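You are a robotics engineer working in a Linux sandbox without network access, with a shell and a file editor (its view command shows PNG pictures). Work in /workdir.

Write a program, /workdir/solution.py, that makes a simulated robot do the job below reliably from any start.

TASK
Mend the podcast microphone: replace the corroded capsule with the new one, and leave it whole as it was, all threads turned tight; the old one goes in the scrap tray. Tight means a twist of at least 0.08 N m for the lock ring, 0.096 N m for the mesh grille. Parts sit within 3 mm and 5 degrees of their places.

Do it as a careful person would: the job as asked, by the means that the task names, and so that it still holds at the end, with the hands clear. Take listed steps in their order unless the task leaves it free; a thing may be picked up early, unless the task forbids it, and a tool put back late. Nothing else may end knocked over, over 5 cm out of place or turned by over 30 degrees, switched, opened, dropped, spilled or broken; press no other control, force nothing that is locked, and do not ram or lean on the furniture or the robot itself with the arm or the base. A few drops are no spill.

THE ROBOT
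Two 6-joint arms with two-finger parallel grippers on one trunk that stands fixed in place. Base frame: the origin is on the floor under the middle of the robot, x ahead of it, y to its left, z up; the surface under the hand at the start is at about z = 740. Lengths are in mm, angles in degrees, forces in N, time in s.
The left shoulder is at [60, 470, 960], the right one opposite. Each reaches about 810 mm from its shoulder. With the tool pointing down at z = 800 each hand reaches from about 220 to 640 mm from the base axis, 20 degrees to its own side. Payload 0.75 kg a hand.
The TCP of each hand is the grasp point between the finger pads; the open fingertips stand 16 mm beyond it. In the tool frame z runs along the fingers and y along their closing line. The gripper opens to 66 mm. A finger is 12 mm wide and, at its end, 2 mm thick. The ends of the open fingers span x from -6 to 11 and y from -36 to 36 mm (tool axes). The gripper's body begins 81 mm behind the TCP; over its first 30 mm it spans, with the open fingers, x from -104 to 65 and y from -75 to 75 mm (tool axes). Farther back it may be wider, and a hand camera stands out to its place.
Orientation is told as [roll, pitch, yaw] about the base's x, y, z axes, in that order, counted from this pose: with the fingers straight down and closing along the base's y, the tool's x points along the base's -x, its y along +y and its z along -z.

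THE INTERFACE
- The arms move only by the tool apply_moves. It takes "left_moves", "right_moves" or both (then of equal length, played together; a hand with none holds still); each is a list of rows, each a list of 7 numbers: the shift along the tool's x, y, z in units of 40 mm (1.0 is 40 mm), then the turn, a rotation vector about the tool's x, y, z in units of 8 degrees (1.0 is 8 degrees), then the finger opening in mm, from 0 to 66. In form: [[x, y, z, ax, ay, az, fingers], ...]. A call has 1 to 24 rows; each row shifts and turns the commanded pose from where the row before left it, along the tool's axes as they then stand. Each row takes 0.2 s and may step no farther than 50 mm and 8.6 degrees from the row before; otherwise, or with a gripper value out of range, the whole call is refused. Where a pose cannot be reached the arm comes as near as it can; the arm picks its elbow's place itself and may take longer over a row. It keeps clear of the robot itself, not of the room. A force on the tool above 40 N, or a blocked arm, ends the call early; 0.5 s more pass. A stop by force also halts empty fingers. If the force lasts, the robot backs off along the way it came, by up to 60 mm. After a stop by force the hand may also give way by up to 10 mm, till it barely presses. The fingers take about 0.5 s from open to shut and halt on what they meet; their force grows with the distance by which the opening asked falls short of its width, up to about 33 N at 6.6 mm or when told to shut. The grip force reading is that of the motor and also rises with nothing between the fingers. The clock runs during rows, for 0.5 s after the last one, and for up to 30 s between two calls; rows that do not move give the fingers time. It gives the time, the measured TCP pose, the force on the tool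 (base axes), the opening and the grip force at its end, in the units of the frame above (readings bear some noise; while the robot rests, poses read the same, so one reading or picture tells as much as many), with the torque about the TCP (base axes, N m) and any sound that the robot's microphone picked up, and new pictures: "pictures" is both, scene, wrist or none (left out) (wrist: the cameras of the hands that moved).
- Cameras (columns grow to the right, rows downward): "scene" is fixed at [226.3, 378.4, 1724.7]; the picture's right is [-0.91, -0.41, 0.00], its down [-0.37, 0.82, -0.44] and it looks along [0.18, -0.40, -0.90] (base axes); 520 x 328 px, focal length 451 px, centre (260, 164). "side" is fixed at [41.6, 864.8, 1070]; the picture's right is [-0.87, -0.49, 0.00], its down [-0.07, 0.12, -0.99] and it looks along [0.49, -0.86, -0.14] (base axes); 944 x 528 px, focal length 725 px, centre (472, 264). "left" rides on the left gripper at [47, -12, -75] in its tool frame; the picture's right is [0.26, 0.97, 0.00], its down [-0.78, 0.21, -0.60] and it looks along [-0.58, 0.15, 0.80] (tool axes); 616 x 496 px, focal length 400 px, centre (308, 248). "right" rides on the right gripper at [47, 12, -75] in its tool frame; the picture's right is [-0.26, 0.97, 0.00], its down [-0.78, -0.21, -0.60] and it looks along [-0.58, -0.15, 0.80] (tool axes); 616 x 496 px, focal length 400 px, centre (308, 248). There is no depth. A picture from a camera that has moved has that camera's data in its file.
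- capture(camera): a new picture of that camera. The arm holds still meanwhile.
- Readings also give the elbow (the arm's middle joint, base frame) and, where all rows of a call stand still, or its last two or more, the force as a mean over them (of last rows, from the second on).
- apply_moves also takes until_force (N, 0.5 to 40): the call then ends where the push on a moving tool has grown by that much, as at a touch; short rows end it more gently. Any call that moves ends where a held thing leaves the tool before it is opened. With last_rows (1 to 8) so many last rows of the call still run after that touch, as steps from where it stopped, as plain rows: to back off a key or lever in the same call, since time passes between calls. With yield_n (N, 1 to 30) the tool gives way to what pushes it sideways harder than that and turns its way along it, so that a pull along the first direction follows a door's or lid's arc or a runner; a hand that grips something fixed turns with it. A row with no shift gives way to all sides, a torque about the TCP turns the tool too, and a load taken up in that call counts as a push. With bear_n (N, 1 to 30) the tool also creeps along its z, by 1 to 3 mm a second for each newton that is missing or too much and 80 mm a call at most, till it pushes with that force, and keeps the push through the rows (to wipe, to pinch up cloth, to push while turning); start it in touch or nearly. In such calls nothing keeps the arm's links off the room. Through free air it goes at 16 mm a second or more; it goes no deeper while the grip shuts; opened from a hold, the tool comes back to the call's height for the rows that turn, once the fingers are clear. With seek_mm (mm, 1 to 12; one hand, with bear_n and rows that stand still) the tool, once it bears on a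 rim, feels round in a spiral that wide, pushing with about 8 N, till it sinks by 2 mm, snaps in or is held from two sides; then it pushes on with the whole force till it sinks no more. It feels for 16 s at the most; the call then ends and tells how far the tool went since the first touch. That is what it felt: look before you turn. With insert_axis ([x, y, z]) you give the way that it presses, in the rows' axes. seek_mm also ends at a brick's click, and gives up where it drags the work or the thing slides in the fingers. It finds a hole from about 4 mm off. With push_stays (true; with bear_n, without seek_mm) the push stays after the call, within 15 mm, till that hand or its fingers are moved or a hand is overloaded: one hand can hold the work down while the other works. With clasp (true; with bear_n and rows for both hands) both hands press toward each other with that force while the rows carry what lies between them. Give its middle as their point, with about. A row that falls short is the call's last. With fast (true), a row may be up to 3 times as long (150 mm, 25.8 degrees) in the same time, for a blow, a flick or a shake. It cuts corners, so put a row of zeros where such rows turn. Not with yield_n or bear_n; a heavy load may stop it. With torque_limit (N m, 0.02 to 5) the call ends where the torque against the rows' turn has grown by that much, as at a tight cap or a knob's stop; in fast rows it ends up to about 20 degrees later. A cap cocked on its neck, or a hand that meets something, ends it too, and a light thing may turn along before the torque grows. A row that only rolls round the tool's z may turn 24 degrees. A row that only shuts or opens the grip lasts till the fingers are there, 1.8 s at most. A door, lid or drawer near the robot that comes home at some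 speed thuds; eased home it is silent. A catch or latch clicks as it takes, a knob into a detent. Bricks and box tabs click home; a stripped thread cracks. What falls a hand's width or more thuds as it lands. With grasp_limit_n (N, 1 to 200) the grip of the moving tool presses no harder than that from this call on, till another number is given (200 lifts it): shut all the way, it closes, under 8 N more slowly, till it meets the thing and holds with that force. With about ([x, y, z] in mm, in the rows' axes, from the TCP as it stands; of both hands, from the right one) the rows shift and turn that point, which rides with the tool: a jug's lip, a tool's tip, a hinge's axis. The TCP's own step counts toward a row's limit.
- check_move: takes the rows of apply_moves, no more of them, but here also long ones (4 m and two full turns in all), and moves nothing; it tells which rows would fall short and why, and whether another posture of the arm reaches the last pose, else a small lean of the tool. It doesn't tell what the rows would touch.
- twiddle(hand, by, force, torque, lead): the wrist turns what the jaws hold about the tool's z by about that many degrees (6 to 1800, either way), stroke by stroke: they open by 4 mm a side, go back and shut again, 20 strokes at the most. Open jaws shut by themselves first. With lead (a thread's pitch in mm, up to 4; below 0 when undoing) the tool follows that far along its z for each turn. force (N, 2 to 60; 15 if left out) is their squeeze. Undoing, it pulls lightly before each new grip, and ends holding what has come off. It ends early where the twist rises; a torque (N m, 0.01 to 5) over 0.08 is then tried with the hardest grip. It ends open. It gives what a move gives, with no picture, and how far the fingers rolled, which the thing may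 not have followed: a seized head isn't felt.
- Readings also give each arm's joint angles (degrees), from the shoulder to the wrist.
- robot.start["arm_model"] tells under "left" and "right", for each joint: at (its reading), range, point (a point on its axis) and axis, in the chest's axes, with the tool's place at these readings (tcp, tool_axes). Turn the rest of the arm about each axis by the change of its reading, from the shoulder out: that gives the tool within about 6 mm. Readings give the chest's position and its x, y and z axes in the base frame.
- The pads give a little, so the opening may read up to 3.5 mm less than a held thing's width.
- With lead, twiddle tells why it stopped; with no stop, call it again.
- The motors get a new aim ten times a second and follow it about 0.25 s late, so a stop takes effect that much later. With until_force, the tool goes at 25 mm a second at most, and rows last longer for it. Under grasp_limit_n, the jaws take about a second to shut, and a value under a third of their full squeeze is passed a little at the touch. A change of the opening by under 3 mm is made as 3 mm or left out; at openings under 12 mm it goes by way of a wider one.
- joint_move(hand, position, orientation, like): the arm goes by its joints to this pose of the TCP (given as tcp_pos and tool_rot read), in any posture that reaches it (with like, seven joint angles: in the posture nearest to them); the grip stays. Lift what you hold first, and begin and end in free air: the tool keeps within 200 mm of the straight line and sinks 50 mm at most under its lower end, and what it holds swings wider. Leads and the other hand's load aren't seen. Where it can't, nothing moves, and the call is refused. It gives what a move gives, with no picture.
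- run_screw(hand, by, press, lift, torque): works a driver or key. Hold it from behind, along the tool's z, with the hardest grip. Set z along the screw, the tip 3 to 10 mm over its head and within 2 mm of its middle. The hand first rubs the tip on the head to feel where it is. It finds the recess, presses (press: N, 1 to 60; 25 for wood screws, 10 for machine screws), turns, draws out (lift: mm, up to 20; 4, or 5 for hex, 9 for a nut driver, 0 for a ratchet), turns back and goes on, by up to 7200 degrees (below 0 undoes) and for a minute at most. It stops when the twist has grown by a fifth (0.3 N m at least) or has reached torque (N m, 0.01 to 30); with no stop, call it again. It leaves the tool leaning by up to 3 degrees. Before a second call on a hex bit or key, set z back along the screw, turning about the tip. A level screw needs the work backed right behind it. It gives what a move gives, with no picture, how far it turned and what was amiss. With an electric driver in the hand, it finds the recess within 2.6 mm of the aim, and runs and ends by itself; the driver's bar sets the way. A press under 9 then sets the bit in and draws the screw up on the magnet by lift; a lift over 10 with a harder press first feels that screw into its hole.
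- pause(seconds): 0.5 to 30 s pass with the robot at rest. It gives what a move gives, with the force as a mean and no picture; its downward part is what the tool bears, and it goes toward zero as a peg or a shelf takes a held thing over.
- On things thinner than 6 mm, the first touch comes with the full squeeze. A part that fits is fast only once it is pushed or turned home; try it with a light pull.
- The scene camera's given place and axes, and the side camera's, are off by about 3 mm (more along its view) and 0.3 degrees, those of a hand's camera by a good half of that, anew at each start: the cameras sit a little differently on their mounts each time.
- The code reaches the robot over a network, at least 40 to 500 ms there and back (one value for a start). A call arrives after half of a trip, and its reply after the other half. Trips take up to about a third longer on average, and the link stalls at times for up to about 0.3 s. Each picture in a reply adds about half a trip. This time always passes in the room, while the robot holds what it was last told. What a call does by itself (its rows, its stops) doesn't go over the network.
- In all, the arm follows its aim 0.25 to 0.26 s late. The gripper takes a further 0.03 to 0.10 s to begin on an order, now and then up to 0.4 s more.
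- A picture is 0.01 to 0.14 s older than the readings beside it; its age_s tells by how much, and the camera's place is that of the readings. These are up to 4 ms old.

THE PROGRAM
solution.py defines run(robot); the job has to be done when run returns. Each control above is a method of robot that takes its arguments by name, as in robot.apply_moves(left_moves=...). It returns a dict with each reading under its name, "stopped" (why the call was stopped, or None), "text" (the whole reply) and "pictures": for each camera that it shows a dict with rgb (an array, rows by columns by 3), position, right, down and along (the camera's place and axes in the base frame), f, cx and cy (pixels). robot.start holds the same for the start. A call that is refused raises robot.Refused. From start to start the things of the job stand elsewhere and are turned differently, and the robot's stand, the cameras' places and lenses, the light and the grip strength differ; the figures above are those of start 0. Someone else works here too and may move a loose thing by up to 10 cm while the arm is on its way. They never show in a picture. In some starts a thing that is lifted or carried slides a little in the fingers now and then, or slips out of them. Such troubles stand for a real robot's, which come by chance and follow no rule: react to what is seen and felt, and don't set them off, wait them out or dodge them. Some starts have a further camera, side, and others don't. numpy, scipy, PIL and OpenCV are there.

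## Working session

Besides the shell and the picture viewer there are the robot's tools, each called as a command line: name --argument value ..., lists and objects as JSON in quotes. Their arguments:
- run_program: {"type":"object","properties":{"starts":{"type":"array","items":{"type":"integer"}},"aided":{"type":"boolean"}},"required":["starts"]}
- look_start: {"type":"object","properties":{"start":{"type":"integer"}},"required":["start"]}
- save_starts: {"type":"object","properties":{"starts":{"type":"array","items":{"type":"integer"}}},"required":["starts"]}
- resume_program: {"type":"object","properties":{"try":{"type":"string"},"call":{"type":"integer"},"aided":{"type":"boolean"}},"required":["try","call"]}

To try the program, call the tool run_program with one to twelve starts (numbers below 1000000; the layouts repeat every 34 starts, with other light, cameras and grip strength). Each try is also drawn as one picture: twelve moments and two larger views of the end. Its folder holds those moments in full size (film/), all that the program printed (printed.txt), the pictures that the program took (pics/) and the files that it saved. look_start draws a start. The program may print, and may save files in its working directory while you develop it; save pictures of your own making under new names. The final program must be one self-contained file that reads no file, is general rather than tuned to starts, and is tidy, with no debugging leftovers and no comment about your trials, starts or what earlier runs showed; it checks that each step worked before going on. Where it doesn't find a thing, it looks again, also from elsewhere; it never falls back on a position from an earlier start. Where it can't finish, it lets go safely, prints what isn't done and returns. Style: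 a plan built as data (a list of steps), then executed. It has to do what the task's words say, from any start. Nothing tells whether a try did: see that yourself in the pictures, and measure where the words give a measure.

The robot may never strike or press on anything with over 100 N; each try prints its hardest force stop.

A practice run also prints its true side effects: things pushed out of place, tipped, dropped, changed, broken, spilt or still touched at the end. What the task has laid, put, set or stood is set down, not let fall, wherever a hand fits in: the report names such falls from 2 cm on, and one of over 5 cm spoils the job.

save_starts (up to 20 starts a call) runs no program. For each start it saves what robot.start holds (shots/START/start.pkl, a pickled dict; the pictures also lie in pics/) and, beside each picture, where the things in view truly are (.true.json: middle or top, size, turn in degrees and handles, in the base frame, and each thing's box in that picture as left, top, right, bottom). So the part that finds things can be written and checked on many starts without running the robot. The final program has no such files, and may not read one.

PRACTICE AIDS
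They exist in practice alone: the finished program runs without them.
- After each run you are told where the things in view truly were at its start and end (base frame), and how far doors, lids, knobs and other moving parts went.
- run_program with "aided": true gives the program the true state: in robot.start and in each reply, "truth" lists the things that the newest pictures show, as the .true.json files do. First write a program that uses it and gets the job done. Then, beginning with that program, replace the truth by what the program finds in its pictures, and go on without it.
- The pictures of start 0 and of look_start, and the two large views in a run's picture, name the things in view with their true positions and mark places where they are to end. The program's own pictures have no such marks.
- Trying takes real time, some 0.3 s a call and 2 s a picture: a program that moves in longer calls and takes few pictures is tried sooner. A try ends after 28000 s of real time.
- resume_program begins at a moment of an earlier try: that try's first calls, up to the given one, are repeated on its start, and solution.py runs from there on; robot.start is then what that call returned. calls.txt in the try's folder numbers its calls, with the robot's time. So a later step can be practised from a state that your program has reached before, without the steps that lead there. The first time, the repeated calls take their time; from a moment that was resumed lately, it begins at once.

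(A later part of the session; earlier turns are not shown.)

```bash
cd /workdir && cat dev/build.sh && wc src/*.py && cat src/10*.py src/20*.py src/30*.py
```

```text
cd /workdir
if [ "$1" = final ]; then cat src/*.py | grep -v '# DEV' > solution.py
elif [ -n "$1" ]; then cat src/*.py dev/dbg.py dev/$1.py > solution.py; else cat src/*.py dev/dbg.py > solution.py; fi
python3 -m py_compile solution.py; python3 -m pyflakes solution.py 2>/dev/null | grep -v 'imported but\|redefinition'
true
   64   179  1462 src/10_geometry.py
  226  1310 11046 src/20_arm.py
  235  1571 12657 src/30_vision.py
   80   403  3135 src/33_marks.py
  214  1256  9745 src/35_shapes.py
  141   818  7038 src/40_hand.py
  305  2050 16742 src/50_bench.py
  433  2241 20049 src/60_job.py
 1698  9828 81874 total
"""Mend the podcast microphone: take it apart, swap the capsule, put it together again.

Lengths are in mm, angles in degrees, forces in N and torques in N m.
"""
import copy
import itertools

import cv2
import numpy as np
from scipy.spatial.transform import Rotation

UP = np.array([0.0, 0.0, 1.0])
TABLE_Z = 740.0
FINGERS_DOWN = np.diag([-1.0, 1.0, -1.0])


class Trouble(Exception):
    """A mishap after which a step can be taken up again."""


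class Failure(Exception):
    """The job cannot be finished."""


def tries(count, failure):
    """Runs a loop that many times, and then gives up."""
    yield from range(count)
    raise Failure(failure)


# ---------------------------------------------------------------- geometry

def norm(v):
    return np.linalg.norm(v, axis=-1)


def unit(v):
    return v / np.maximum(norm(v), 1e-12)[..., None]


def flat(v):
    """The level part of a vector."""
    return np.asarray(v, float) * [1, 1, 0]


def turned(vector):
    """Rotation matrix of a rotation vector."""
    return cv2.Rodrigues(np.radians(np.asarray(vector, float)))[0]


def turn_of(matrix):
    """Rotation vector of a rotation matrix."""
    return np.degrees(Rotation.from_matrix(matrix).as_rotvec())


def angle(a, b):
    return np.degrees(np.arctan2(norm(np.cross(a, b)), a @ b))


def swing(a, b):
    """The least rotation that takes direction a to direction b."""
    return turned(unit(np.cross(a, b) + [1e-9, 0, 0]) * angle(a, b))


# ---------------------------------------------------------------- arms

BARE_TIP = np.array([[0.0, 0, 0], [0, 0, -1]])


class Chain:
    """Kinematics of one arm, from the model that the robot gives at the start."""

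    def __init__(self, start, name):
        model = start["arm_model"][name]
        self.used = [i for i, (low, high) in enumerate(model["range"]) if high > low]
        origin, axes = np.array(start["chest position"]), np.array(start["chest axes"])
        self.rest = np.array(model["at"])[self.used]
        self.points = origin + np.array(model["point"])[self.used] @ axes
        self.axes = unit(np.array(model["axis"])[self.used] @ axes)
        self.low, self.high = np.array(model["range"])[self.used].T + [[3], [-3]]
        self.low[[2, 4]] = 22.0, 14.0
        self.tcp = origin + np.array(model["tcp"]) @ axes
        self.tool = Rotation.from_matrix((np.array(model["tool_axes"]) @ axes).T).as_matrix()
        self.shoulder = self.points[1]

    def forward(self, q, point=(0, 0, 0)):
        """Place of a point of the tool, the tool's axes and the Jacobian (per degree) at joint angles q."""
        rot, shift, axes, points = np.eye(3), np.zeros(3), [], []
        for axis, pivot, by in zip(self.axes, self.points, q - self.rest):
            axes.append(rot @ axis)
            points.append(rot @ pivot + shift)
            step = turned(axis * by)
            shift, rot = shift + rot @ (pivot - step @ pivot), rot @ step
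        place, axes = rot @ (self.tcp + self.tool @ point) + shift, np.array(axes)
        return place, rot @ self.tool, np.r_[np.radians(np.cross(axes, place - points)).T, axes.T]

    def solve(self, q, place, wanted, tip=None):
        """Joint angles near q that give the TCP a place and the tool the wanted axes, or None.

        With a tip (a point and a direction in the tool's axes) that point gets the place and that
        direction becomes the wanted one, while the last joint stays as it is.
        """
        q = np.array(q, float)
        for _ in range(40):
            if tip is None:
                p, axes, jac = self.forward(q)
                miss = np.r_[place - p, turn_of(wanted @ axes.T)]
            else:
                p, axes, jac = self.forward(q, tip[0])
                axis, jac = axes @ tip[1], jac[:, :5]
                jac[3:] -= np.outer(axis, axis @ jac[3:])
                miss = np.r_[place - p, unit(np.cross(axis, wanted)) * angle(axis, wanted)]
            if abs(miss).max() < 0.005:
                return q
            step = np.linalg.solve(jac.T @ jac + 1e-4 * np.eye(jac.shape[1]), jac.T @ miss)
            q[:len(step)] += step * min(1.0, 15 / abs(step).max())
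            q[2] = max(q[2], 5.0)
        return None

    def posture(self, place, lean, spin, tip, near=None):
        """Elbow-up joint angles within the joints' ranges for a tip's place and direction, or None."""
        bearing = np.degrees(np.arctan2(*(place - self.shoulder)[1::-1])) * self.axes[0, 2]
        q = self.solve(np.r_[[bearing, 30, 80, 0, 60] if near is None else near[:5], spin], place, lean, tip)
        return q if q is not None and (q >= self.low).all() and (q <= self.high).all() else None


class Arm:
    """One arm with soft, sticky joints, steered joint by joint through rows of tool steps.

    A joint rests anywhere within a band around its order plus its sag. So it is moved by
    ordering it past its goal by half that band, and then eased to the band's middle,
    where friction holds it.

    Moves steer the tip: the foot and the axis of the part that is held or about to be gripped,
    in the tool's true axes. skew turns the wrist as it is read into the wrist as it truly is.
    """

    def __init__(self, robot, name):
        self.robot, self.name = robot, name
        self.chain = Chain(robot.start, name)
        self.read(robot.start)
        self.goal = self.q.copy()
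        self.order = self.q - self.slack(self.q)[0]
        self.lead = np.zeros(6)
        self.bias = np.zeros(6)
        self.opening = 66.0
        self.skew = np.eye(3)
        self.tip = BARE_TIP

    def read(self, reply):
        self.reply = reply
        self.p = np.array(reply[self.name + "_tcp_pos"])
        self.axes = Rotation.from_euler("xyz", reply[self.name + "_tool_rot"], degrees=True).as_matrix() @ FINGERS_DOWN
        self.width = reply[self.name + "_gripper_width"]
        self.twist = -float(np.array(reply[self.name + "_wrist_torque"]) @ self.axes[:, 2])
        coarse = np.array(reply[self.name + "_joint angles"])[self.chain.used]
        fine = self.chain.solve(coarse, self.p, self.axes)
        self.q = coarse if fine is None else fine

    def error(self, spin):
        """The tool's true axes within its axes as read."""
        roll = turned(self.chain.tool.T @ self.chain.axes[5] * spin)
        return roll.T @ self.skew @ roll

    def tip_pose(self, q):
        point, axis = self.tip @ self.error(q[5]).T
        place, axes, jac = self.chain.forward(q, point)
        return place, axes @ axis, jac

    def posture(self, place, spin, lean=UP, near=None, tip=None):
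        return self.chain.posture(place, lean, spin, (self.tip if tip is None else tip) @ self.error(spin).T, near)

    @property
    def at(self):
        return self.tip_pose(self.q)[0]

    def slack(self, q):
        """Each joint's sag and half the width of its friction band."""
        p, axes, _ = self.chain.forward(q)
        reach = norm(flat(p - 170 * axes[:, 2] - self.chain.shoulder))
        return (np.array([0, 0.003 * reach - 0.3, 0.55, 0, 0, 0]),
                np.array([0.2, 0.3 + 0.001 * reach, 0.58, 0.2, 0.22, 0.33]))

    def order_for(self, q, lead):
        sag, band = self.slack(q)
        return q - sag - self.bias + band * lead

    def send(self, orders, **options):
        """Plays joint orders as rows. Tells whether they ran to their end."""
        rows = []
        for order in orders:
            only_rolls = abs(order - self.order)[:5].max() < 1e-6
            for count in itertools.count(2):
                poses = [self.chain.forward(q) for q in np.linspace(self.order, order, count)]
                steps = np.array([np.r_[axes.T @ (p_next - p) / 40, turn_of(axes.T @ axes_next) / 8]
                                  for (p, axes, _), (p_next, axes_next, _) in zip(poses, poses[1:])])
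                steps[:, :5] *= not only_rolls
                if norm(steps[:, :3]).max() < 1.2 and norm(steps[:, 3:]).max() < (2.94 if only_rolls else 1.05):
                    break
            rows += [[*step, float(self.opening)] for step in (steps + 0.0).tolist()]
            self.order = np.array(order)
        for i in range(0, len(rows), 24):
            self.read(self.robot.apply_moves(**{self.name + "_moves": rows[i:i + 24]}, **options))
            if self.reply["stopped"] or "out of reach" in self.reply["text"]:
                show(self, "STOPPED")  # DEV
                self.order = self.q.copy()
                self.jump(self.q)
                return False
        return True

    def follow(self, path, ease=True, **options):
        """Moves through the given joint angles."""
        orders = []
        for q in path:
            self.lead = np.clip(self.lead + (q - self.goal) / 0.06, -1, 1)
            self.goal = np.array(q)
            orders.append(self.order_for(q, self.lead))
        if ease:
            self.lead = np.zeros(6)
            orders += [orders[-1]] * 3 + [self.order_for(self.goal, self.lead)]
        return self.send(orders, **options)

    def line(self, start, place, spin, pace):
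        """Joint angles, pace mm apart, that take the tip straight from the posture start to stand at a place."""
        p, lean, _ = self.tip_pose(start)
        count = int(max(norm(place - p) / pace, angle(lean, UP) / 5, abs(spin - start[5]) / 7)) + 1
        path, q = [start], None
        for t in np.linspace(0, 1, count + 1)[1:]:
            pose = p + (place - p) * t, start[5] + (spin - start[5]) * t, unit(lean + (UP - lean) * t)
            q = self.posture(*pose, path[-1])
            q = self.posture(*pose) if q is None else q
            path += [] if q is None else [q]
        if q is None:
            raise Trouble("the %s hand does not reach %s" % (self.name, np.round(place)))
        return path[1:]

    def move(self, *places, spin=None, pace=35.0, **options):
        """Takes the tip through the places in straight lines."""
        path = [self.goal]
        for place in places:
            path += self.line(path[-1], np.asarray(place, float), self.goal[5] if spin is None else spin, pace)
        return self.follow(path[1:], **options)

    def settle(self, place, across=0.6, height=1.0):
        """Corrects the tip's pose till it reads right, with the wrist and shoulder alone if they can do it."""
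        for _ in range(8):
            p, lean, jac = self.tip_pose(self.q)
            miss = place - p
            if norm(miss[:2]) < across and abs(miss[2]) < height and angle(lean, UP) < 0.8:
                return
            self.goal = np.r_[self.q[:5], self.goal[5]]
            joints = [3, 4] + [1] * int(abs(miss[2]) > 0.8 * height)
            q = self.goal.copy()
            q[joints] += np.linalg.lstsq(jac[:len(joints), joints], miss[:len(joints)], rcond=None)[0]
            if norm(miss) > 6 or angle(self.tip_pose(q)[1], UP) > 0.6:
                q[:5] = self.line(self.q, place, self.q[5], 50)[-1][:5]
            driven = abs(q - self.goal) > 0.06
            self.follow([q])
            self.bias[1:3] += 0.2 * ((self.q - q).clip(-0.5, 0.5) * driven - 0.3 * self.bias)[1:3]

    def relax(self):
        """Stays where it is without pushing."""
        self.goal, self.lead = self.q.copy(), np.zeros(6)
        self.send([self.order_for(self.goal, self.lead)])

    def jump(self, q):
        """Goes to a posture by the joints, after which the order is known exactly."""
        self.goal, self.lead = np.array(q), np.zeros(6)
        order = self.order_for(self.goal, self.lead)
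        p, axes, _ = self.chain.forward(order)
        rpy = Rotation.from_matrix(axes @ FINGERS_DOWN).as_euler("xyz", degrees=True)
        try:
            self.read(self.robot.joint_move(hand=self.name, position=p.tolist(), orientation=rpy.tolist(),
                                            like=np.insert(order, 2, 0).tolist()))
        except self.robot.Refused:
            return False
        self.order = self.q.copy() if self.reply["stopped"] else order
        return not self.reply["stopped"]

    def roll(self, spin, rate=22.0, **options):
        """Turns the last joint alone, the others keeping their orders."""
        order = np.r_[self.order[:5], spin]
        self.goal = np.r_[self.goal[:5], spin]
        return self.send(np.linspace(self.order, order, int(abs(spin - self.order[5]) / rate) + 2)[1:], **options)

    def grip(self, opening, force=None):
        self.opening = opening
        return self.send([self.order] * 3, **({} if force is None else {"grasp_limit_n": force}))


# ---------------------------------------------------------------- vision

ROUND = np.array([[np.cos(a), np.sin(a), 0.0] for a in np.linspace(0, 2 * np.pi, 120, endpoint=False)])
# A finger in the tool's axes, y counted from its inner face: its corners, and three edges that show.
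FINGER = np.array([[x, y, z] for z, xs, ys in ((15.6, (-1.6, 8), (0, 3)), (-46, (-14.6, 21), (0, 27)))
                   for x in xs for y in ys])
PAD = np.array([3.0, 0.0, 8.0])
FINGER_EDGES = np.array([[[-11.22, 0, -30], [-1.58, 0, 15.55]],
                         [[-1.58, 0, 15.55], [7.97, 0, 15.49]],
                         [[7.97, 2.88, 15.49], [14.43, 15.01, -15]]])


class View:
    """A picture with its camera's place, and a mask of what is not hidden by the hand."""

    def __init__(self, picture):
        self.centre = np.array(picture["position"], float)
        self.axes = np.array([picture["right"], picture["down"], picture["along"]], float)
        self.f, self.middle = picture["f"], np.array([picture["cx"], picture["cy"]]) - 0.5
        self.rgb = np.asarray(picture["rgb"], np.uint8)
        self.tone = cv2.GaussianBlur(np.sqrt(self.rgb.astype(np.float32) + 8) * 16, (0, 0), 0.7)
        self.free = np.zeros(self.rgb.shape[:2], np.uint8)
        self.free[2:-2, 2:-2] = 1

    def project(self, points):
        local = (points - self.centre) @ self.axes.T
        return local[..., :2] / np.maximum(local[..., 2:], 5) * self.f + self.middle

    def unsquashed(self, centre, direction, share):
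        """The view in which a thing that is squashed to a share of its width counts as round."""
        view, squash = copy.copy(self), np.eye(3) + (share - 1) * np.outer(direction, direction)
        view.centre, view.axes = centre + np.linalg.solve(squash, self.centre - centre), self.axes @ squash
        return view

    def pick(self, image, pixels):
        index = np.round(pixels).astype(int)
        return image[index[..., 1].clip(0, image.shape[0] - 1), index[..., 0].clip(0, image.shape[1] - 1)]

    def sees(self, pixels):
        return self.pick(self.free, pixels) > 0

    def cover(self, points, margin=0):
        """Mask of the pixels that the convex hull of the points covers."""
        mask = np.zeros_like(self.free)
        hull = cv2.convexHull(self.project(points).round().astype(np.int32))
        cv2.fillConvexPoly(mask, hull, 1)
        if margin:
            cv2.polylines(mask, [hull], True, int(margin > 0), 2 * abs(margin))
        return mask > 0

    def inside(self, profile, match):
        return self.cover(lathe(profile, match.origin, match.axis))

    def hide(self, points, margin):
        self.free[self.cover(points, margin)] = 0

    def nearest_edges(self, tone, pixels, normals, reach):
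        """For each outline pixel, the distance to the best edge along its normal and that edge's weight."""
        steps = np.arange(-reach - 1, reach + 1.25, 0.5)
        grid = pixels[:, None] + steps[None, :, None] * normals[:, None]
        tangents = (normals[:, ::-1] * [1, -1])[:, None]
        strip = sum(cv2.remap(tone, (grid + k * tangents).astype(np.float32), None, cv2.INTER_LINEAR,
                              borderMode=cv2.BORDER_REPLICATE) for k in (-1.2, 0, 1.2)) / 3
        slope = norm(strip[:, 2:] - strip[:, :-2]) * self.sees(grid[:, 1:-1])
        before, here, after, steps = slope[:, :-2], slope[:, 1:-1], slope[:, 2:], steps[2:-2]
        peaks = here * ((here >= before) & (here > after)) * np.exp(-0.5 * (steps / reach) ** 2)
        best = np.arange(len(pixels)), peaks.argmax(1)
        before, here, after = before[best], here[best] * (peaks[best] > 0), after[best]
        between = ((after - before) / np.maximum(2 * here - before - after, 1e-3)).clip(-1, 1)
        return steps[best[1]] + 0.25 * between, (here / 8).clip(0, 1) ** 2


def disc(radius):
    return cv2.getStructuringElement(cv2.MORPH_ELLIPSE, (2 * int(round(radius)) + 1,) * 2)


def lathe(profile, origin=0.0, axis=UP):
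    """Points on the circles (radius, height) around an axis."""
    return origin + np.concatenate([ROUND * r + UP * z for r, z in profile]) @ swing(UP, axis).T


def along_curve(points, pixels, gap, keep=None):
    """Points gap pixels apart on a closed curve, with their outward normals in the picture."""
    steps = np.roll(pixels, -1, 0) - pixels
    lengths = norm(steps) + 1e-9
    ends = np.r_[0, np.cumsum(lengths)]
    at = np.linspace(0, ends[-1], int(min(ends[-1] / gap, 400)) + 1, endpoint=False)
    i = np.searchsorted(ends, at, "right") - 1
    share = ((at - ends[i]) / lengths[i])[:, None]
    found = points[i] * (1 - share) + np.roll(points, -1, 0)[i] * share
    normals = steps[i][:, ::-1] * [1, -1] / lengths[i, None]
    normals *= np.sign((normals * (pixels[i] - pixels.mean(0))).sum())
    return (found, normals) if keep is None else (found[keep[i]], normals[keep[i]])


def outline(view, shape, origin, axis, gap):
    """The visible edges of a shape: points in its own frame, and their normals in the picture.

    A shape lists convex turned pieces from the bottom up. Each has a profile and creases
    (radius, height, face), which lie on its side (0), its top (1) or its bottom (-1).
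    """
    frame = swing(UP, axis)
    eye = frame.T @ (view.centre - origin)
    points, normals, covers = [], [], []
    for profile, creases in sorted(shape, key=lambda piece: max(piece[0][0][1] - eye[2], eye[2] - piece[0][-1][1])):
        ring = lathe(profile)
        pixels = view.project(origin + ring @ frame.T)
        hull = cv2.convexHull(pixels.astype(np.float32), returnPoints=False)[:, 0]
        rim = pixels[hull]
        sides = unit((np.roll(rim, -1, 0) - rim)[:, ::-1] * [1, -1])
        sides *= np.sign((sides * (rim - rim.mean(0))).sum())
        own = sides, (sides * rim).sum(1)
        curves = [along_curve(ring[hull], rim, gap)]
        for r, z, face in creases:
            circle = ROUND * r + UP * z
            facing = np.full(len(ROUND), face * (eye[2] - z) > 0) if face else ROUND @ eye >= r
            curves.append(along_curve(circle, view.project(origin + circle @ frame.T), gap, facing))
        for is_crease, (curve, across) in enumerate(curves):
            pixels = view.project(origin + curve @ frame.T)
            shown = np.ones(len(curve), bool)
            for other, offsets in covers:
                shown &= (pixels @ other.T - offsets).max(1) > 1.5
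            if is_crease:
                shown &= (pixels @ own[0].T - own[1]).max(1) < -2
            points.append(curve[shown])
            normals.append(across[shown])
        covers.append(own)
    return np.concatenate(points), np.concatenate(normals)


def robust_step(slopes, gaps, strength, reach, change, spread):
    """The step of some unknowns that closes most gaps to the edges, and how uncertain they remain."""
    step = np.zeros(len(spread))
    for width in (1, 0.8, 0.6, 0.4, 0.3, 0.3):
        weights = strength / (1 + ((gaps - slopes @ step) / (reach * width)) ** 2) ** 2 / 4
        normal = slopes.T @ (slopes * weights[:, None]) + np.diag(spread ** -2)
        step = np.linalg.solve(normal, slopes.T @ (weights * gaps) - change / spread ** 2)
    return step, np.sqrt(np.diag(np.linalg.inv(normal)))


class Match:
    """Lays a shape's outline on a picture's edges, shifting it and tilting it about a pivot.

    spread is how far the guess may be off: three shifts and two tilts, in the axes of frame.
    score is the share of the outline that ends on an edge. A meshed thing is full of edges,
    so there only those count fully that have a smooth surface outside them.
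    """

    def __init__(self, view, shape, origin, axis, pivot, spread, meshed=False, frame=np.eye(3)):
        self.view, self.shape, self.spread = view, shape, np.array(spread, float)
        self.guess, self.frame = (origin, axis, pivot), frame
        self.tone, self.meshed = view.tone, meshed
        if meshed:
            top = origin + axis * shape[-1][0][-1][1]
            self.tone = cv2.morphologyEx(view.tone, cv2.MORPH_OPEN, disc(1.3 * view.f / norm(top - view.centre)))
        self.score, self.change, self.doubt = 0.0, np.zeros(5), self.spread
        self.dev = None  # DEV
        for change in self.candidates(6 if meshed else 4):
            score, change, doubt = self.refine(change)
            score *= np.interp(abs(change / self.spread).max(), (4, 6), (1, 0))
            if score > self.score:
                self.score, self.change, self.doubt = score, change, doubt
                self.dev = self.last  # DEV
        self.origin, self.axis = self.pose(self.change)

    @property
    def share_seen(self):
        return self.view.sees(self.edges(self.change, 5.0)[0]).mean()

    def pose(self, change):
        origin, axis, pivot = self.guess
        tilt = turned(self.frame[:, :2] @ change[3:])
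        return pivot + tilt @ (origin - pivot) + self.frame @ change[:3], tilt @ axis

    def edges(self, change, gap):
        """The outline's pixels and normals, and how the pixels move with the five unknowns."""
        origin, axis = self.pose(change)
        points, normals = outline(self.view, self.shape, origin, axis, gap)
        points = origin + points @ swing(UP, axis).T
        arms = points - self.guess[2] - self.frame @ change[:3]
        pixels = self.view.project(points)
        moves = [*self.frame.T, *(np.radians(np.cross(about, arms)) for about in self.frame.T[:2])]
        return pixels, normals, np.stack([(self.view.project(points + m / 100) - pixels) * 100 for m in moves], -1)

    def candidates(self, count):
        """A few distinct poses that fit roughly, found by a random search on blurred edge maps."""
        view = self.view
        pixels, normals, motion = self.edges(np.zeros(5), 5.0)
        gx, gy = cv2.Sobel(self.tone, -1, 1, 0) / 8, cv2.Sobel(self.tone, -1, 0, 1) / 8
        xx, xy, yy = (gx * gx).sum(2), (gx * gy).sum(2), (gy * gy).sum(2)
        maps = []
        for c, s in ROUND[:60:6, :2].astype(np.float32):
            across = np.maximum(c * c * xx + 2 * c * s * xy + s * s * yy, 0)
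            edge = ((np.sqrt(across) - 1.5 * np.sqrt(abs(xx + yy - across)) - 2) / 10).clip(0, 1) * view.free
            maps.append(np.where(view.free, cv2.GaussianBlur(cv2.dilate(edge, np.ones((3, 3))), (0, 0), 2), 0.2))
        maps = np.array(maps)
        way = np.round(np.arctan2(normals[:, 1], normals[:, 0]) / np.pi * len(maps)).astype(int) % len(maps)
        busy = cv2.GaussianBlur(((np.sqrt(xx + yy) - 3) / 8).clip(0, 1), (0, 0), 1.5)

        def best_first(changes):
            index = (pixels + (changes @ motion.reshape(-1, 5).T).reshape(len(changes), -1, 2)).round().astype(int)
            hits = maps[way, index[..., 1].clip(0, maps.shape[1] - 1), index[..., 0].clip(0, maps.shape[2] - 1)]
            if self.meshed:
                hits = hits * (1 - 0.7 * view.pick(busy, index + 7 * normals))
            return changes[np.argsort(0.003 * ((changes / self.spread) ** 2).sum(1) - hits.mean(1))]

        random = np.random.default_rng(0)
        changes = np.r_[np.zeros((1, 5)), random.normal(size=(4000, 5)) * self.spread * 1.2]
        for scale in (0.3, 0.12):
            changes = best_first(changes)[:40]
            changes = np.r_[changes, np.repeat(changes, 30, 0) + random.normal(size=(1200, 5)) * self.spread * scale]
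        changes, slopes = best_first(changes), (motion * normals[:, :, None]).sum(1)
        while count and len(changes):
            yield changes[0]
            changes, count = changes[abs((changes - changes[0]) @ slopes.T).mean(1) > 3], count - 1

    def refine(self, change):
        change, scores = np.array(change), []
        for reach in (8, 5, 3, 2, 2):
            pixels, normals, motion = self.edges(change, 3.0)
            shown = self.view.sees(pixels)
            if shown.sum() < 12:
                return 0.0, change, self.spread
            pixels, normals, slopes = pixels[shown], normals[shown], (motion * normals[:, :, None]).sum(1)[shown]
            gaps, strength = self.view.nearest_edges(self.tone if reach > 2 else self.view.tone, pixels, normals, reach)
            step, doubt = robust_step(slopes, gaps, strength, reach, change, self.spread)
            change += step
            good = strength * (abs(gaps - slopes @ step) < reach / 2)
            if self.meshed:
                good = good * (1 - 0.6 * self.view.nearest_edges(self.view.tone, pixels + 6 * normals, normals, 2)[1])
            scores.append(good.mean())
        self.last = dict(U=pixels, N=normals, e=gaps - slopes @ step, good=good, w=strength)  # DEV
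        return (scores[2] + scores[4]) / 2, change, doubt
```

```bash
cd /workdir && cat src/33*.py src/35*.py src/40*.py
```

```text
CELL = 2.0
GRID = np.stack(np.meshgrid(np.arange(120, 760, CELL), np.arange(-340, 480, CELL), [TABLE_Z], indexing="ij"), -1)[:, :, 0]


def hues(view):
    """Log brightness, yellow against blue, and red against green."""
    r, g, b = np.log(cv2.GaussianBlur(view.rgb.astype(np.float32), (0, 0), 0.8) + 10).transpose(2, 0, 1)
    return (r + g + b) / 3, (r + g) / 2 - b, r - g


def ramp(values, none, full):
    return ((values - none) / (full - none)).clip(0, 1)


def blue_marks(view):
    return ramp(hues(view)[1], -0.4, -1.1)


def red_marks(view):
    _, yellow, red = hues(view)
    return ramp(red - 0.5 * yellow, 0.25, 0.6)


def yellow_marks(view):
    """Yellower than the wood."""
    light, yellow, red = hues(view)
    wood = min(np.percentile(yellow[light >= np.median(light)], 75), 0.45)
    return ramp(yellow - wood, 0.15, 0.33) * ramp(red, 0.6, 0.45)


def dark_marks(view):
    light, yellow, _ = hues(view)
    return ramp(light - np.percentile(light[view.free > 0], 70), -0.3, -0.7) * ramp(abs(yellow), 0.5, 0.3)


def speckle_marks(view):
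    """Fine contrast in all directions, as on mesh and small metal parts."""
    return ramp(np.sqrt(cv2.cornerMinEigenVal(view.tone.mean(2), 5).clip(0)), 1.0, 5.0)


def cell(plan, place):
    return plan[tuple(((place - GRID[0, 0])[..., :2] / CELL).round().astype(int).clip(0, np.array(plan.shape) - 1).T)]


def depth(plan):
    """How far each cell lies inside an area."""
    return cv2.distanceTransform(plan.astype(np.uint8), cv2.DIST_L2, 5) * CELL


def blurred(plan, mm):
    return cv2.GaussianBlur(plan.astype(np.float32), (0, 0), mm / CELL)


def spots(view, marks):
    """Places on the table where a thing's marks stand out from their surroundings, with their strengths."""
    marks, height, size = marks
    pixels = view.project(GRID + UP * height)
    shown = view.sees(pixels)
    plan = view.pick(marks(view), pixels) * shown
    response = blurred(plan, size) - 1.5 * blurred(plan, 2.5 * size) / (blurred(shown, 2.5 * size) + 0.05)
    peaks = (response == cv2.dilate(response, disc(2 * size / CELL))) & (response > 0.04) & shown
    return [(GRID[peaks][i], response[peaks][i]) for i in np.argsort(-response[peaks])]


def bare_table(view, sample):
    """Which cells of the grid show the bare table top, whose colour most cells of the sample have."""
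    pixels = view.project(GRID)
    light, yellow, red = (view.pick(hue, pixels) for hue in hues(view))
    sample = sample & view.sees(pixels)
    if sample.sum() < 500:
        return np.zeros_like(sample)
    sample &= light > np.percentile(light[sample], 75) - 0.5
    light, yellow, red = (hue - np.median(hue[sample]) for hue in (light, yellow, red))
    glare = view.pick(view.rgb[..., 0], pixels) > 245
    bare = view.sees(pixels) & (light > -0.9) & (abs(yellow - 0.05) < 0.19 + 0.08 * glare) & (abs(red) < 0.12 + 0.08 * glare)
    bare &= view.pick(speckle_marks(view), pixels) < 0.15
    _, patches = cv2.connectedComponents(cv2.morphologyEx(bare.astype(np.uint8), cv2.MORPH_OPEN, disc(8 / CELL)))
    return (patches > 0) & (np.bincount(patches.ravel())[patches] * CELL ** 2 > 5000)


# ---------------------------------------------------------------- the things

BODY = [([(54, 1.2), (54, 9), (52.5, 10.5)], []), ([(20.5, 16.2), (20.5, 95)], [])]
THREAD = [([(17.5, 95), (17.5, 103)], [(17.5, 103, 0)])]
NECK = [([(13, 103), (13, 113)], [(13, 113, 0), (9.25, 113, 1)])]
STEM, FLANGE, HEAD = [(7, 0), (7.9, 1), (7.9, 8.5)], [(12.55, 8.5), (12.55, 11)], [(10, 11), (10, 29.5), (9, 30.6)]
OLD_CAPSULE = [(STEM, []), (FLANGE, []), (HEAD, [])]
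NEW_CAPSULE = [(STEM, [(7, 0, 0)]), (FLANGE, [(12.55, 8.5, 0)]), (HEAD, [(10, 29.5, 0), (8.05, 30.6, 1)])]
RING = [([(16.3, 0), (16.3, 13.5)], [(16.3, 13.5, 0), (10.25, 13.5, 0)])]
GRILLE = [([(20.4, 0), (20.4, 51.5), (18.6, 56.2), (15.5, 58)], [(20.4, 15.2, 0)])]
FOAM = [([(25.7, 0), (27.5, 3), (27.5, 46), (26.6, 50.5), (24.1, 54.3), (20.3, 56.9), (15.8, 57.8)], [])]


def raised(shape, by):
    return [([(r, z + by) for r, z in profile], [(r, z + by, face) for r, z, face in creases])
            for profile, creases in shape]


class Part:
    """A round part. Its place is the point of the ground under its middle.

    marks names what shows it in a picture, at which height and over what radius. seat is the height
    of its foot on the microphone, and rise how far it stands above that. waist is how far from its foot
    the pads grip it; width and squeeze belong to that grip. tight is its thread's least twist.
    """
    droop, grip_period = 0.0, 180

    def __init__(self, name, shape, marks, seat, waist, width, squeeze, tight=None):
        self.name, self.shape, self.marks = name, shape, marks
        self.seat, self.waist, self.width, self.squeeze, self.tight = seat, waist, width, squeeze, tight
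        self.meshed, self.soft = shape is GRILLE, shape is FOAM
        self.place, self.axis, self.rise = None, UP, 0.0
        self.fallen, self.dropped, self.misses, self.catches = False, False, [], 0

    @property
    def height(self):
        return self.shape[-1][0][-1][1]

    @property
    def profile(self):
        return [(0, 0)] + [point for profile, _ in self.shape for point in profile]

    @property
    def upright(self):
        return self.axis[2] > 0.5

    @property
    def capsized(self):
        """Whether it has to be righted."""
        return not self.upright and self.shape is not OLD_CAPSULE

    @property
    def pad_height(self):
        return max((self.foot(self.axis) + self.axis * self.waist)[2], 10)

    @property
    def headroom(self):
        """How far above their grip the open fingers clear it."""
        return lathe(self.profile, self.foot(self.axis), self.axis)[:, 2].max() - self.pad_height + 20

    @property
    def least_score(self):
        return 0.4 if self.meshed else 0.5

    def attitudes(self):
        """The axes with which it may be found."""
        return [self.resting(axis) for axis in (UP, -UP, *ROUND[::10])] if self.fallen else [self.axis]

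    def resting(self, axis):
        """The nearest axis with which it can rest."""
        return UP * np.sign(axis[2]) if abs(axis[2]) > 0.7 else unit(unit(flat(axis)) - UP * self.droop)

    def foot(self, axis):
        """From its place to its foot, when it rests with that axis."""
        return -flat(axis) * self.height / 2 - UP * lathe(self.profile, axis=axis)[:, 2].min()

    def target(self):
        """The point of the ground under its waist."""
        return self.place + flat(self.axis) * (self.waist - self.height / 2)

    def seen_as(self, match):
        self.axis = self.resting(match.axis)
        self.place = match.origin + (match.axis - self.axis) * self.height - self.foot(self.axis)

    def likeness(self, view, match):
        """By how much a match is better than it has to be, going by its outline and its colour."""
        return match.score - self.least_score + self.colour_credit(view, match)

    def colour_credit(self, view, match):
        return np.interp(self.marks[0](view)[view.inside(self.profile, match)].mean(), (0.05, 0.25), (-0.5, 0.05))

    def fills(self, opening, closing_line):
        width = self.height - 1 if abs(closing_line @ self.axis) > 0.7 else self.width
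        return opening > width - 6 if self.soft else abs(opening - width) < 2.5

    def opening(self, closing_line):
        """An opening with which the fingers pass it."""
        points = lathe(self.profile, -self.axis * self.waist, self.axis)
        return min(66.0, 2 * abs(points @ closing_line).max() + 15)

    def askew(self, tool, tilt):
        """By how much a tool is turned wrong to grip it where it lies. Only to be righted does it need one way round."""
        if abs(self.axis[2]) > 0.5:
            return 0.0
        off = angle(flat(self.axis), flat(tool @ turned([0, tilt + 90, 0]) @ -UP))
        period = 360 if tilt < 0 else self.grip_period
        return abs((off + period / 2) % period - period / 2)

    def tip(self, tilt=0.0, inset=PAD[0]):
        """Its target and the vertical, in the axes of a tool that grips it with that tilt."""
        up = turned([0, tilt, 0]) @ -UP
        return np.array([[inset, 0, PAD[2]] - up * self.pad_height, up])

    def distance(self, points):
        """How far the points stay from it."""
        points = points - self.place - self.foot(self.axis)
        along, across = points @ self.axis, norm(np.cross(points, self.axis))
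        return np.min([np.maximum(across - max(profile)[0], np.maximum(along - profile[-1][1], -along - 5))
                       for profile, _ in self.shape], 0)


class Capsule(Part):
    """Lying, it slopes from its flange down to its top, and can also be gripped end to end."""
    droop, grip_period = 0.14, 90

    def __init__(self, name, shape):
        super().__init__(name, shape, (speckle_marks, 25, 6.5), seat=104, waist=23, width=19, squeeze=15)

    def colour_credit(self, view, match):
        """The corroded capsule is dark, with brown and green blotches; the new one is grey with a golden top."""
        light, yellow, red = hues(view)
        rust, facing = red - yellow / 2, unit(view.centre - match.origin) @ match.axis
        body, top = view.inside(HEAD, match), view.inside([(6.5, self.height)], match)
        side = view.inside(self.profile, match) & ~(view.inside([(11, self.height)], match) & (facing > 0))
        if not (side.any() and (body & ~top).any()) or abs(rust[body].mean()) > 0.22:
            return -1.0
        gold = ramp(yellow[top].mean() - yellow[body & ~top].mean(), 0, 0.25) if top.any() and facing > 0.35 else 0.5
        blotched = ramp(rust[side].std(), 0.03, 0.06)
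        dark = ramp(np.median(light[body]) - np.percentile(light[view.free > 0], 70), -0.35, -0.55)
        if self.shape is OLD_CAPSULE:
            return 0.3 * blotched + 0.2 * dark - 0.55 - 0.1 * (gold > 0.9)
        return 0.2 * gold - 0.15 - 0.5 * blotched * max(dark, 1 - gold)


class Microphone(Part):
    """The body with whatever parts are on it. Its home is where somebody else last stood it."""

    def __init__(self, parts):
        super().__init__("microphone", BODY, None, seat=0, waist=84, width=40, squeeze=30)
        self.parts, self.home = parts, None
        self.rebuild()

    def seen_as(self, match):
        before = self.place
        super().seen_as(match)
        if before is None or norm(flat(self.place - before)) > 20:
            self.home = self.place

    def add(self, part, rise):
        self.parts += [] if part in self.parts else [part]
        part.place, part.axis, part.rise, part.fallen = None, UP, rise, False
        self.rebuild()

    def remove(self, part):
        self.parts.remove(part)
        self.rebuild()

    def colour_credit(self, view, match):
        return 0.0

    def rebuild(self):
        shapes = [raised(part.shape[-2:], part.seat + part.rise) for part in self.parts]
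        if len(shapes) > 2:
            self.shape = BODY + sum(shapes[2:], [])
        elif len(shapes) == 2:
            (_, (head, creases)), ring = shapes
            self.shape = BODY + THREAD + ring + [([(head[0][0], ring[0][0][1][1])] + head[1:], creases)]
        else:
            self.shape = BODY + THREAD + NECK + sum(shapes, [])
        self.meshed = len(shapes) == 3
        self.marks = (blue_marks, 136, 18) if len(shapes) == 4 else (dark_marks, 10, 35)


class Tray:
    """The yellow scrap tray."""
    name, size, height, floor = "scrap tray", np.array([112.0, 82.0]), 26.0, 4.0

    def __init__(self):
        self.place, self.axes = None, np.eye(3)

    def outside(self, points):
        """How far the points lie outside its walls, seen from above."""
        return (abs((points - self.place) @ self.axes)[..., :2] - self.size / 2).max(-1)

    def distance(self, points):
        return np.maximum(abs(self.outside(points) + 1) - 1, points[..., 2] - TABLE_Z - self.height)

    def spot(self, view):
        """Lays its rectangle on the yellow in a picture. What is hidden or black counts neither for nor against it."""
        pixels = view.project(GRID + UP * 0.6 * self.height)
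        yellow = view.pick(yellow_marks(view), pixels)
        votes = ((2 * yellow - 1) * view.sees(pixels) * (1 - view.pick(dark_marks(view), pixels))).astype(np.float32)
        patch, fits = GRID[:71, :71] - GRID[35, 35], []
        for axes in [turned(UP * yaw) for yaw in range(0, 180, 6)]:
            inside = (abs(patch @ axes)[..., :2] < self.size / 2).all(-1)
            share = blurred(cv2.filter2D(votes, -1, inside / inside.sum()), 4)
            fits.append((share.max(), GRID.reshape(-1, 3)[share.argmax()], axes))
        share, place, axes = max(fits, key=lambda fit: fit[0])
        log("  tray", place, turn_of(axes), float(share))  # DEV
        if share > 0.5:
            self.place, self.axes = place, axes
        return share > 0.5


# ---------------------------------------------------------------- hands

class Hand(Arm):
    """An arm with its camera and the part that it holds. grain is that part's axis, in the tool's axes."""

    def __init__(self, robot, name):
        super().__init__(robot, name)
        view = View(robot.capture(camera=name)["pictures"][name])
        self.lens = view.axes @ self.axes
        self.told_mount = self.mount = self.axes.T @ (view.centre - self.p)
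        self.mounts = []
        self.lean_doubt = 3.0
        self.wide = self.opening
        self.held, self.grain, self.lost, self.parked = None, None, None, False

    @property
    def tool(self):
        return self.axes @ self.error(self.q[5])

    @property
    def tilt(self):
        return np.degrees(np.arctan2(-self.tip[1, 0], -self.tip[1, 2]))

    def picture(self):
        view = View(self.robot.capture(camera=self.name)["pictures"][self.name])
        if self.width > 65 and len(self.mounts) < 5:
            self.find_mount(view)
        view.centre, view.axes = self.p + self.tool @ self.mount, self.lens @ self.tool.T
        return view

    def mask(self, view):
        """Hides the fingers and what they hold."""
        for side in (-1, 1):
            view.hide(self.p + (FINGER + [0, self.width / 2, 0]) * [1, side, 1] @ self.tool.T, 5)
        if self.held:
            view.hide(lathe(self.held.profile, *self.tip_pose(self.q)[:2]), 5)
        return view

    def find_mount(self, view):
        """Learns where the camera sits on the hand from the edges of the open fingers."""
        ends = np.concatenate([(FINGER_EDGES + [0, 33, 0]) * [1, side, 1] for side in (-1, 1)])
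        ways = np.repeat(ends[:, 1] - ends[:, 0], 14, 0)
        points = np.repeat(ends[:, 0], 14, 0) + ways * np.tile(np.linspace(0.12, 0.88, 14), len(ends))[:, None]
        view.centre, view.axes = self.told_mount.copy(), self.lens
        for reach in (18, 12, 8, 5, 3, 2):
            pixels = view.project(points)
            normals = unit(view.project(points + ways / 10) - pixels)[:, ::-1] * [1, -1]
            gaps, strength = view.nearest_edges(view.tone, pixels, normals, reach)
            slopes = np.stack([((view.project(points - e / 100) - pixels) * normals).sum(1) * 100 for e in np.eye(3)], 1)
            step, _ = robust_step(slopes, gaps, strength, reach, view.centre - self.told_mount, np.full(3, 2.0))
            view.centre += step
        if (strength * (abs(gaps - slopes @ step) < 1)).mean() > 0.5:
            self.mounts.append(view.centre)
            self.mount = np.median(self.mounts, 0)

    def fit(self, view, thing, guess, spread):
        """The best match of a thing near a guessed place, in any attitude that it may have."""
        def match(axis):
            foot = guess + thing.foot(axis)
            if abs(axis[2]) > 0.5:
                return Match(view, thing.shape, foot, axis, self.p, (spread, spread, 3, *[self.lean_doubt] * 2), thing.meshed)
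            return Match(view, thing.shape, foot, axis, guess, (3, spread, spread, 12, 1), thing.meshed, np.roll(np.eye(3), 1, 1))

        return max(map(match, thing.attitudes()), key=lambda match: match.score)

    def sight(self, thing, spread, view=None):
        """Corrects a thing's place from a picture. A tall thing, being upright, also corrects the skew."""
        view = view or self.mask(self.picture())
        match = self.fit(view, thing, thing.place, spread)
        if match.score < thing.least_score + 0.1:
            match = max(match, self.fit(view, thing, thing.place, spread + 7), key=lambda match: match.score)
        seen(self, view, thing, match)  # DEV
        if match.score < thing.least_score:
            return False
        thing.seen_as(match)
        if thing.height > 100 and match.doubt[3:].max() < 0.28 * self.lean_doubt and not self.held:
            fix = swing(match.axis, UP)
            thing.place = self.p + fix @ (match.origin - self.p)
            self.correct(fix)
            self.lean_doubt = 0.7
        return True

    def correct(self, fix):
        """Notes that the hand is truly turned by fix, in the base's axes, from what was thought."""
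        wrist = self.chain.forward(np.r_[self.q[:5], 0])[1]
        self.skew = wrist.T @ fix @ wrist @ self.skew

    def close_on(self, part, target, squeeze):
        """Shuts the fingers on a part that is between them. Tells whether they hold it."""
        self.wide = self.opening
        self.grip(part.width if part.soft else 0.0, squeeze)
        show(self, "grip " + part.name)  # DEV
        if not part.fills(self.width, self.tool[:, 1]):
            self.grip(self.wide)
            return False
        point, axis = np.array([target - self.p, UP]) @ self.tool * [1, 0, 1]
        self.held, self.tip, self.grain = part, np.array([point, unit(axis)]), part.axis @ self.tool
        return True

    def let_go(self):
        """Takes the load off the fingers and opens them."""
        self.held = None
        self.relax()
        self.grip(self.wide)

    def send(self, orders, **options):
        ran = super().send(orders, **options)
        if self.held and self.width < self.held.width / 2:
            self.lose()
        if self.held and self.held.soft and not ran:
            self.check_hold(self.picture())
        return ran

    def lose(self):
        self.held, self.lost = None, self.held
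        raise Trouble("the %s has slipped from the fingers" % self.lost.name)

    def check_hold(self, view):
        """Measures how the held part sits between the fingers, where it may have slid or swung."""
        part, pad, (foot, axis, _) = self.held, self.p + self.tool @ PAD, self.tip_pose(self.q)
        if part.soft:
            if part.marks[0](view)[view.cover(lathe([(12, 0)], pad, self.tool[:, 2]))].mean() < 0.3:
                self.lose()
            view = view.unsquashed(self.p, self.tool[:, 1], (self.width + 1) / (2 * max(part.profile)[0]))
        if not part.upright:
            return
        best = Match(view, part.shape, foot, axis, pad, (2, 0.5, 3, 0.5, 2), part.meshed, self.tool)
        if best.score < (0.52 if part.meshed else 0.72):
            swings = [turned(self.tool[:, 1] * by) for by in range(-24, 25, 8)]
            slid = max((Match(view, part.shape, pad + turn @ (foot - pad) - UP * drop, turn @ axis, pad,
                              (3, 0.5, 4, 0.5, 4), part.meshed, self.tool) for turn in swings for drop in (0, 8)),
                       key=lambda match: match.score)
            best = slid if slid.score > best.score + 0.08 else best
        seen(self, view, part, best, True)  # DEV
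        if best.score > 0.4:
            if angle(axis, best.axis) > 4 or norm(foot - best.origin) > 4: show(self, "ODD slid %.1f deg %.1f mm" % (angle(axis, best.axis), norm(foot - best.origin)), part.name)  # DEV
            self.tip = np.array([best.origin - self.p, best.axis]) @ self.tool
            if (pad - best.origin) @ best.axis > part.height + 10 - 16 * part.soft:
                self.lose()
```

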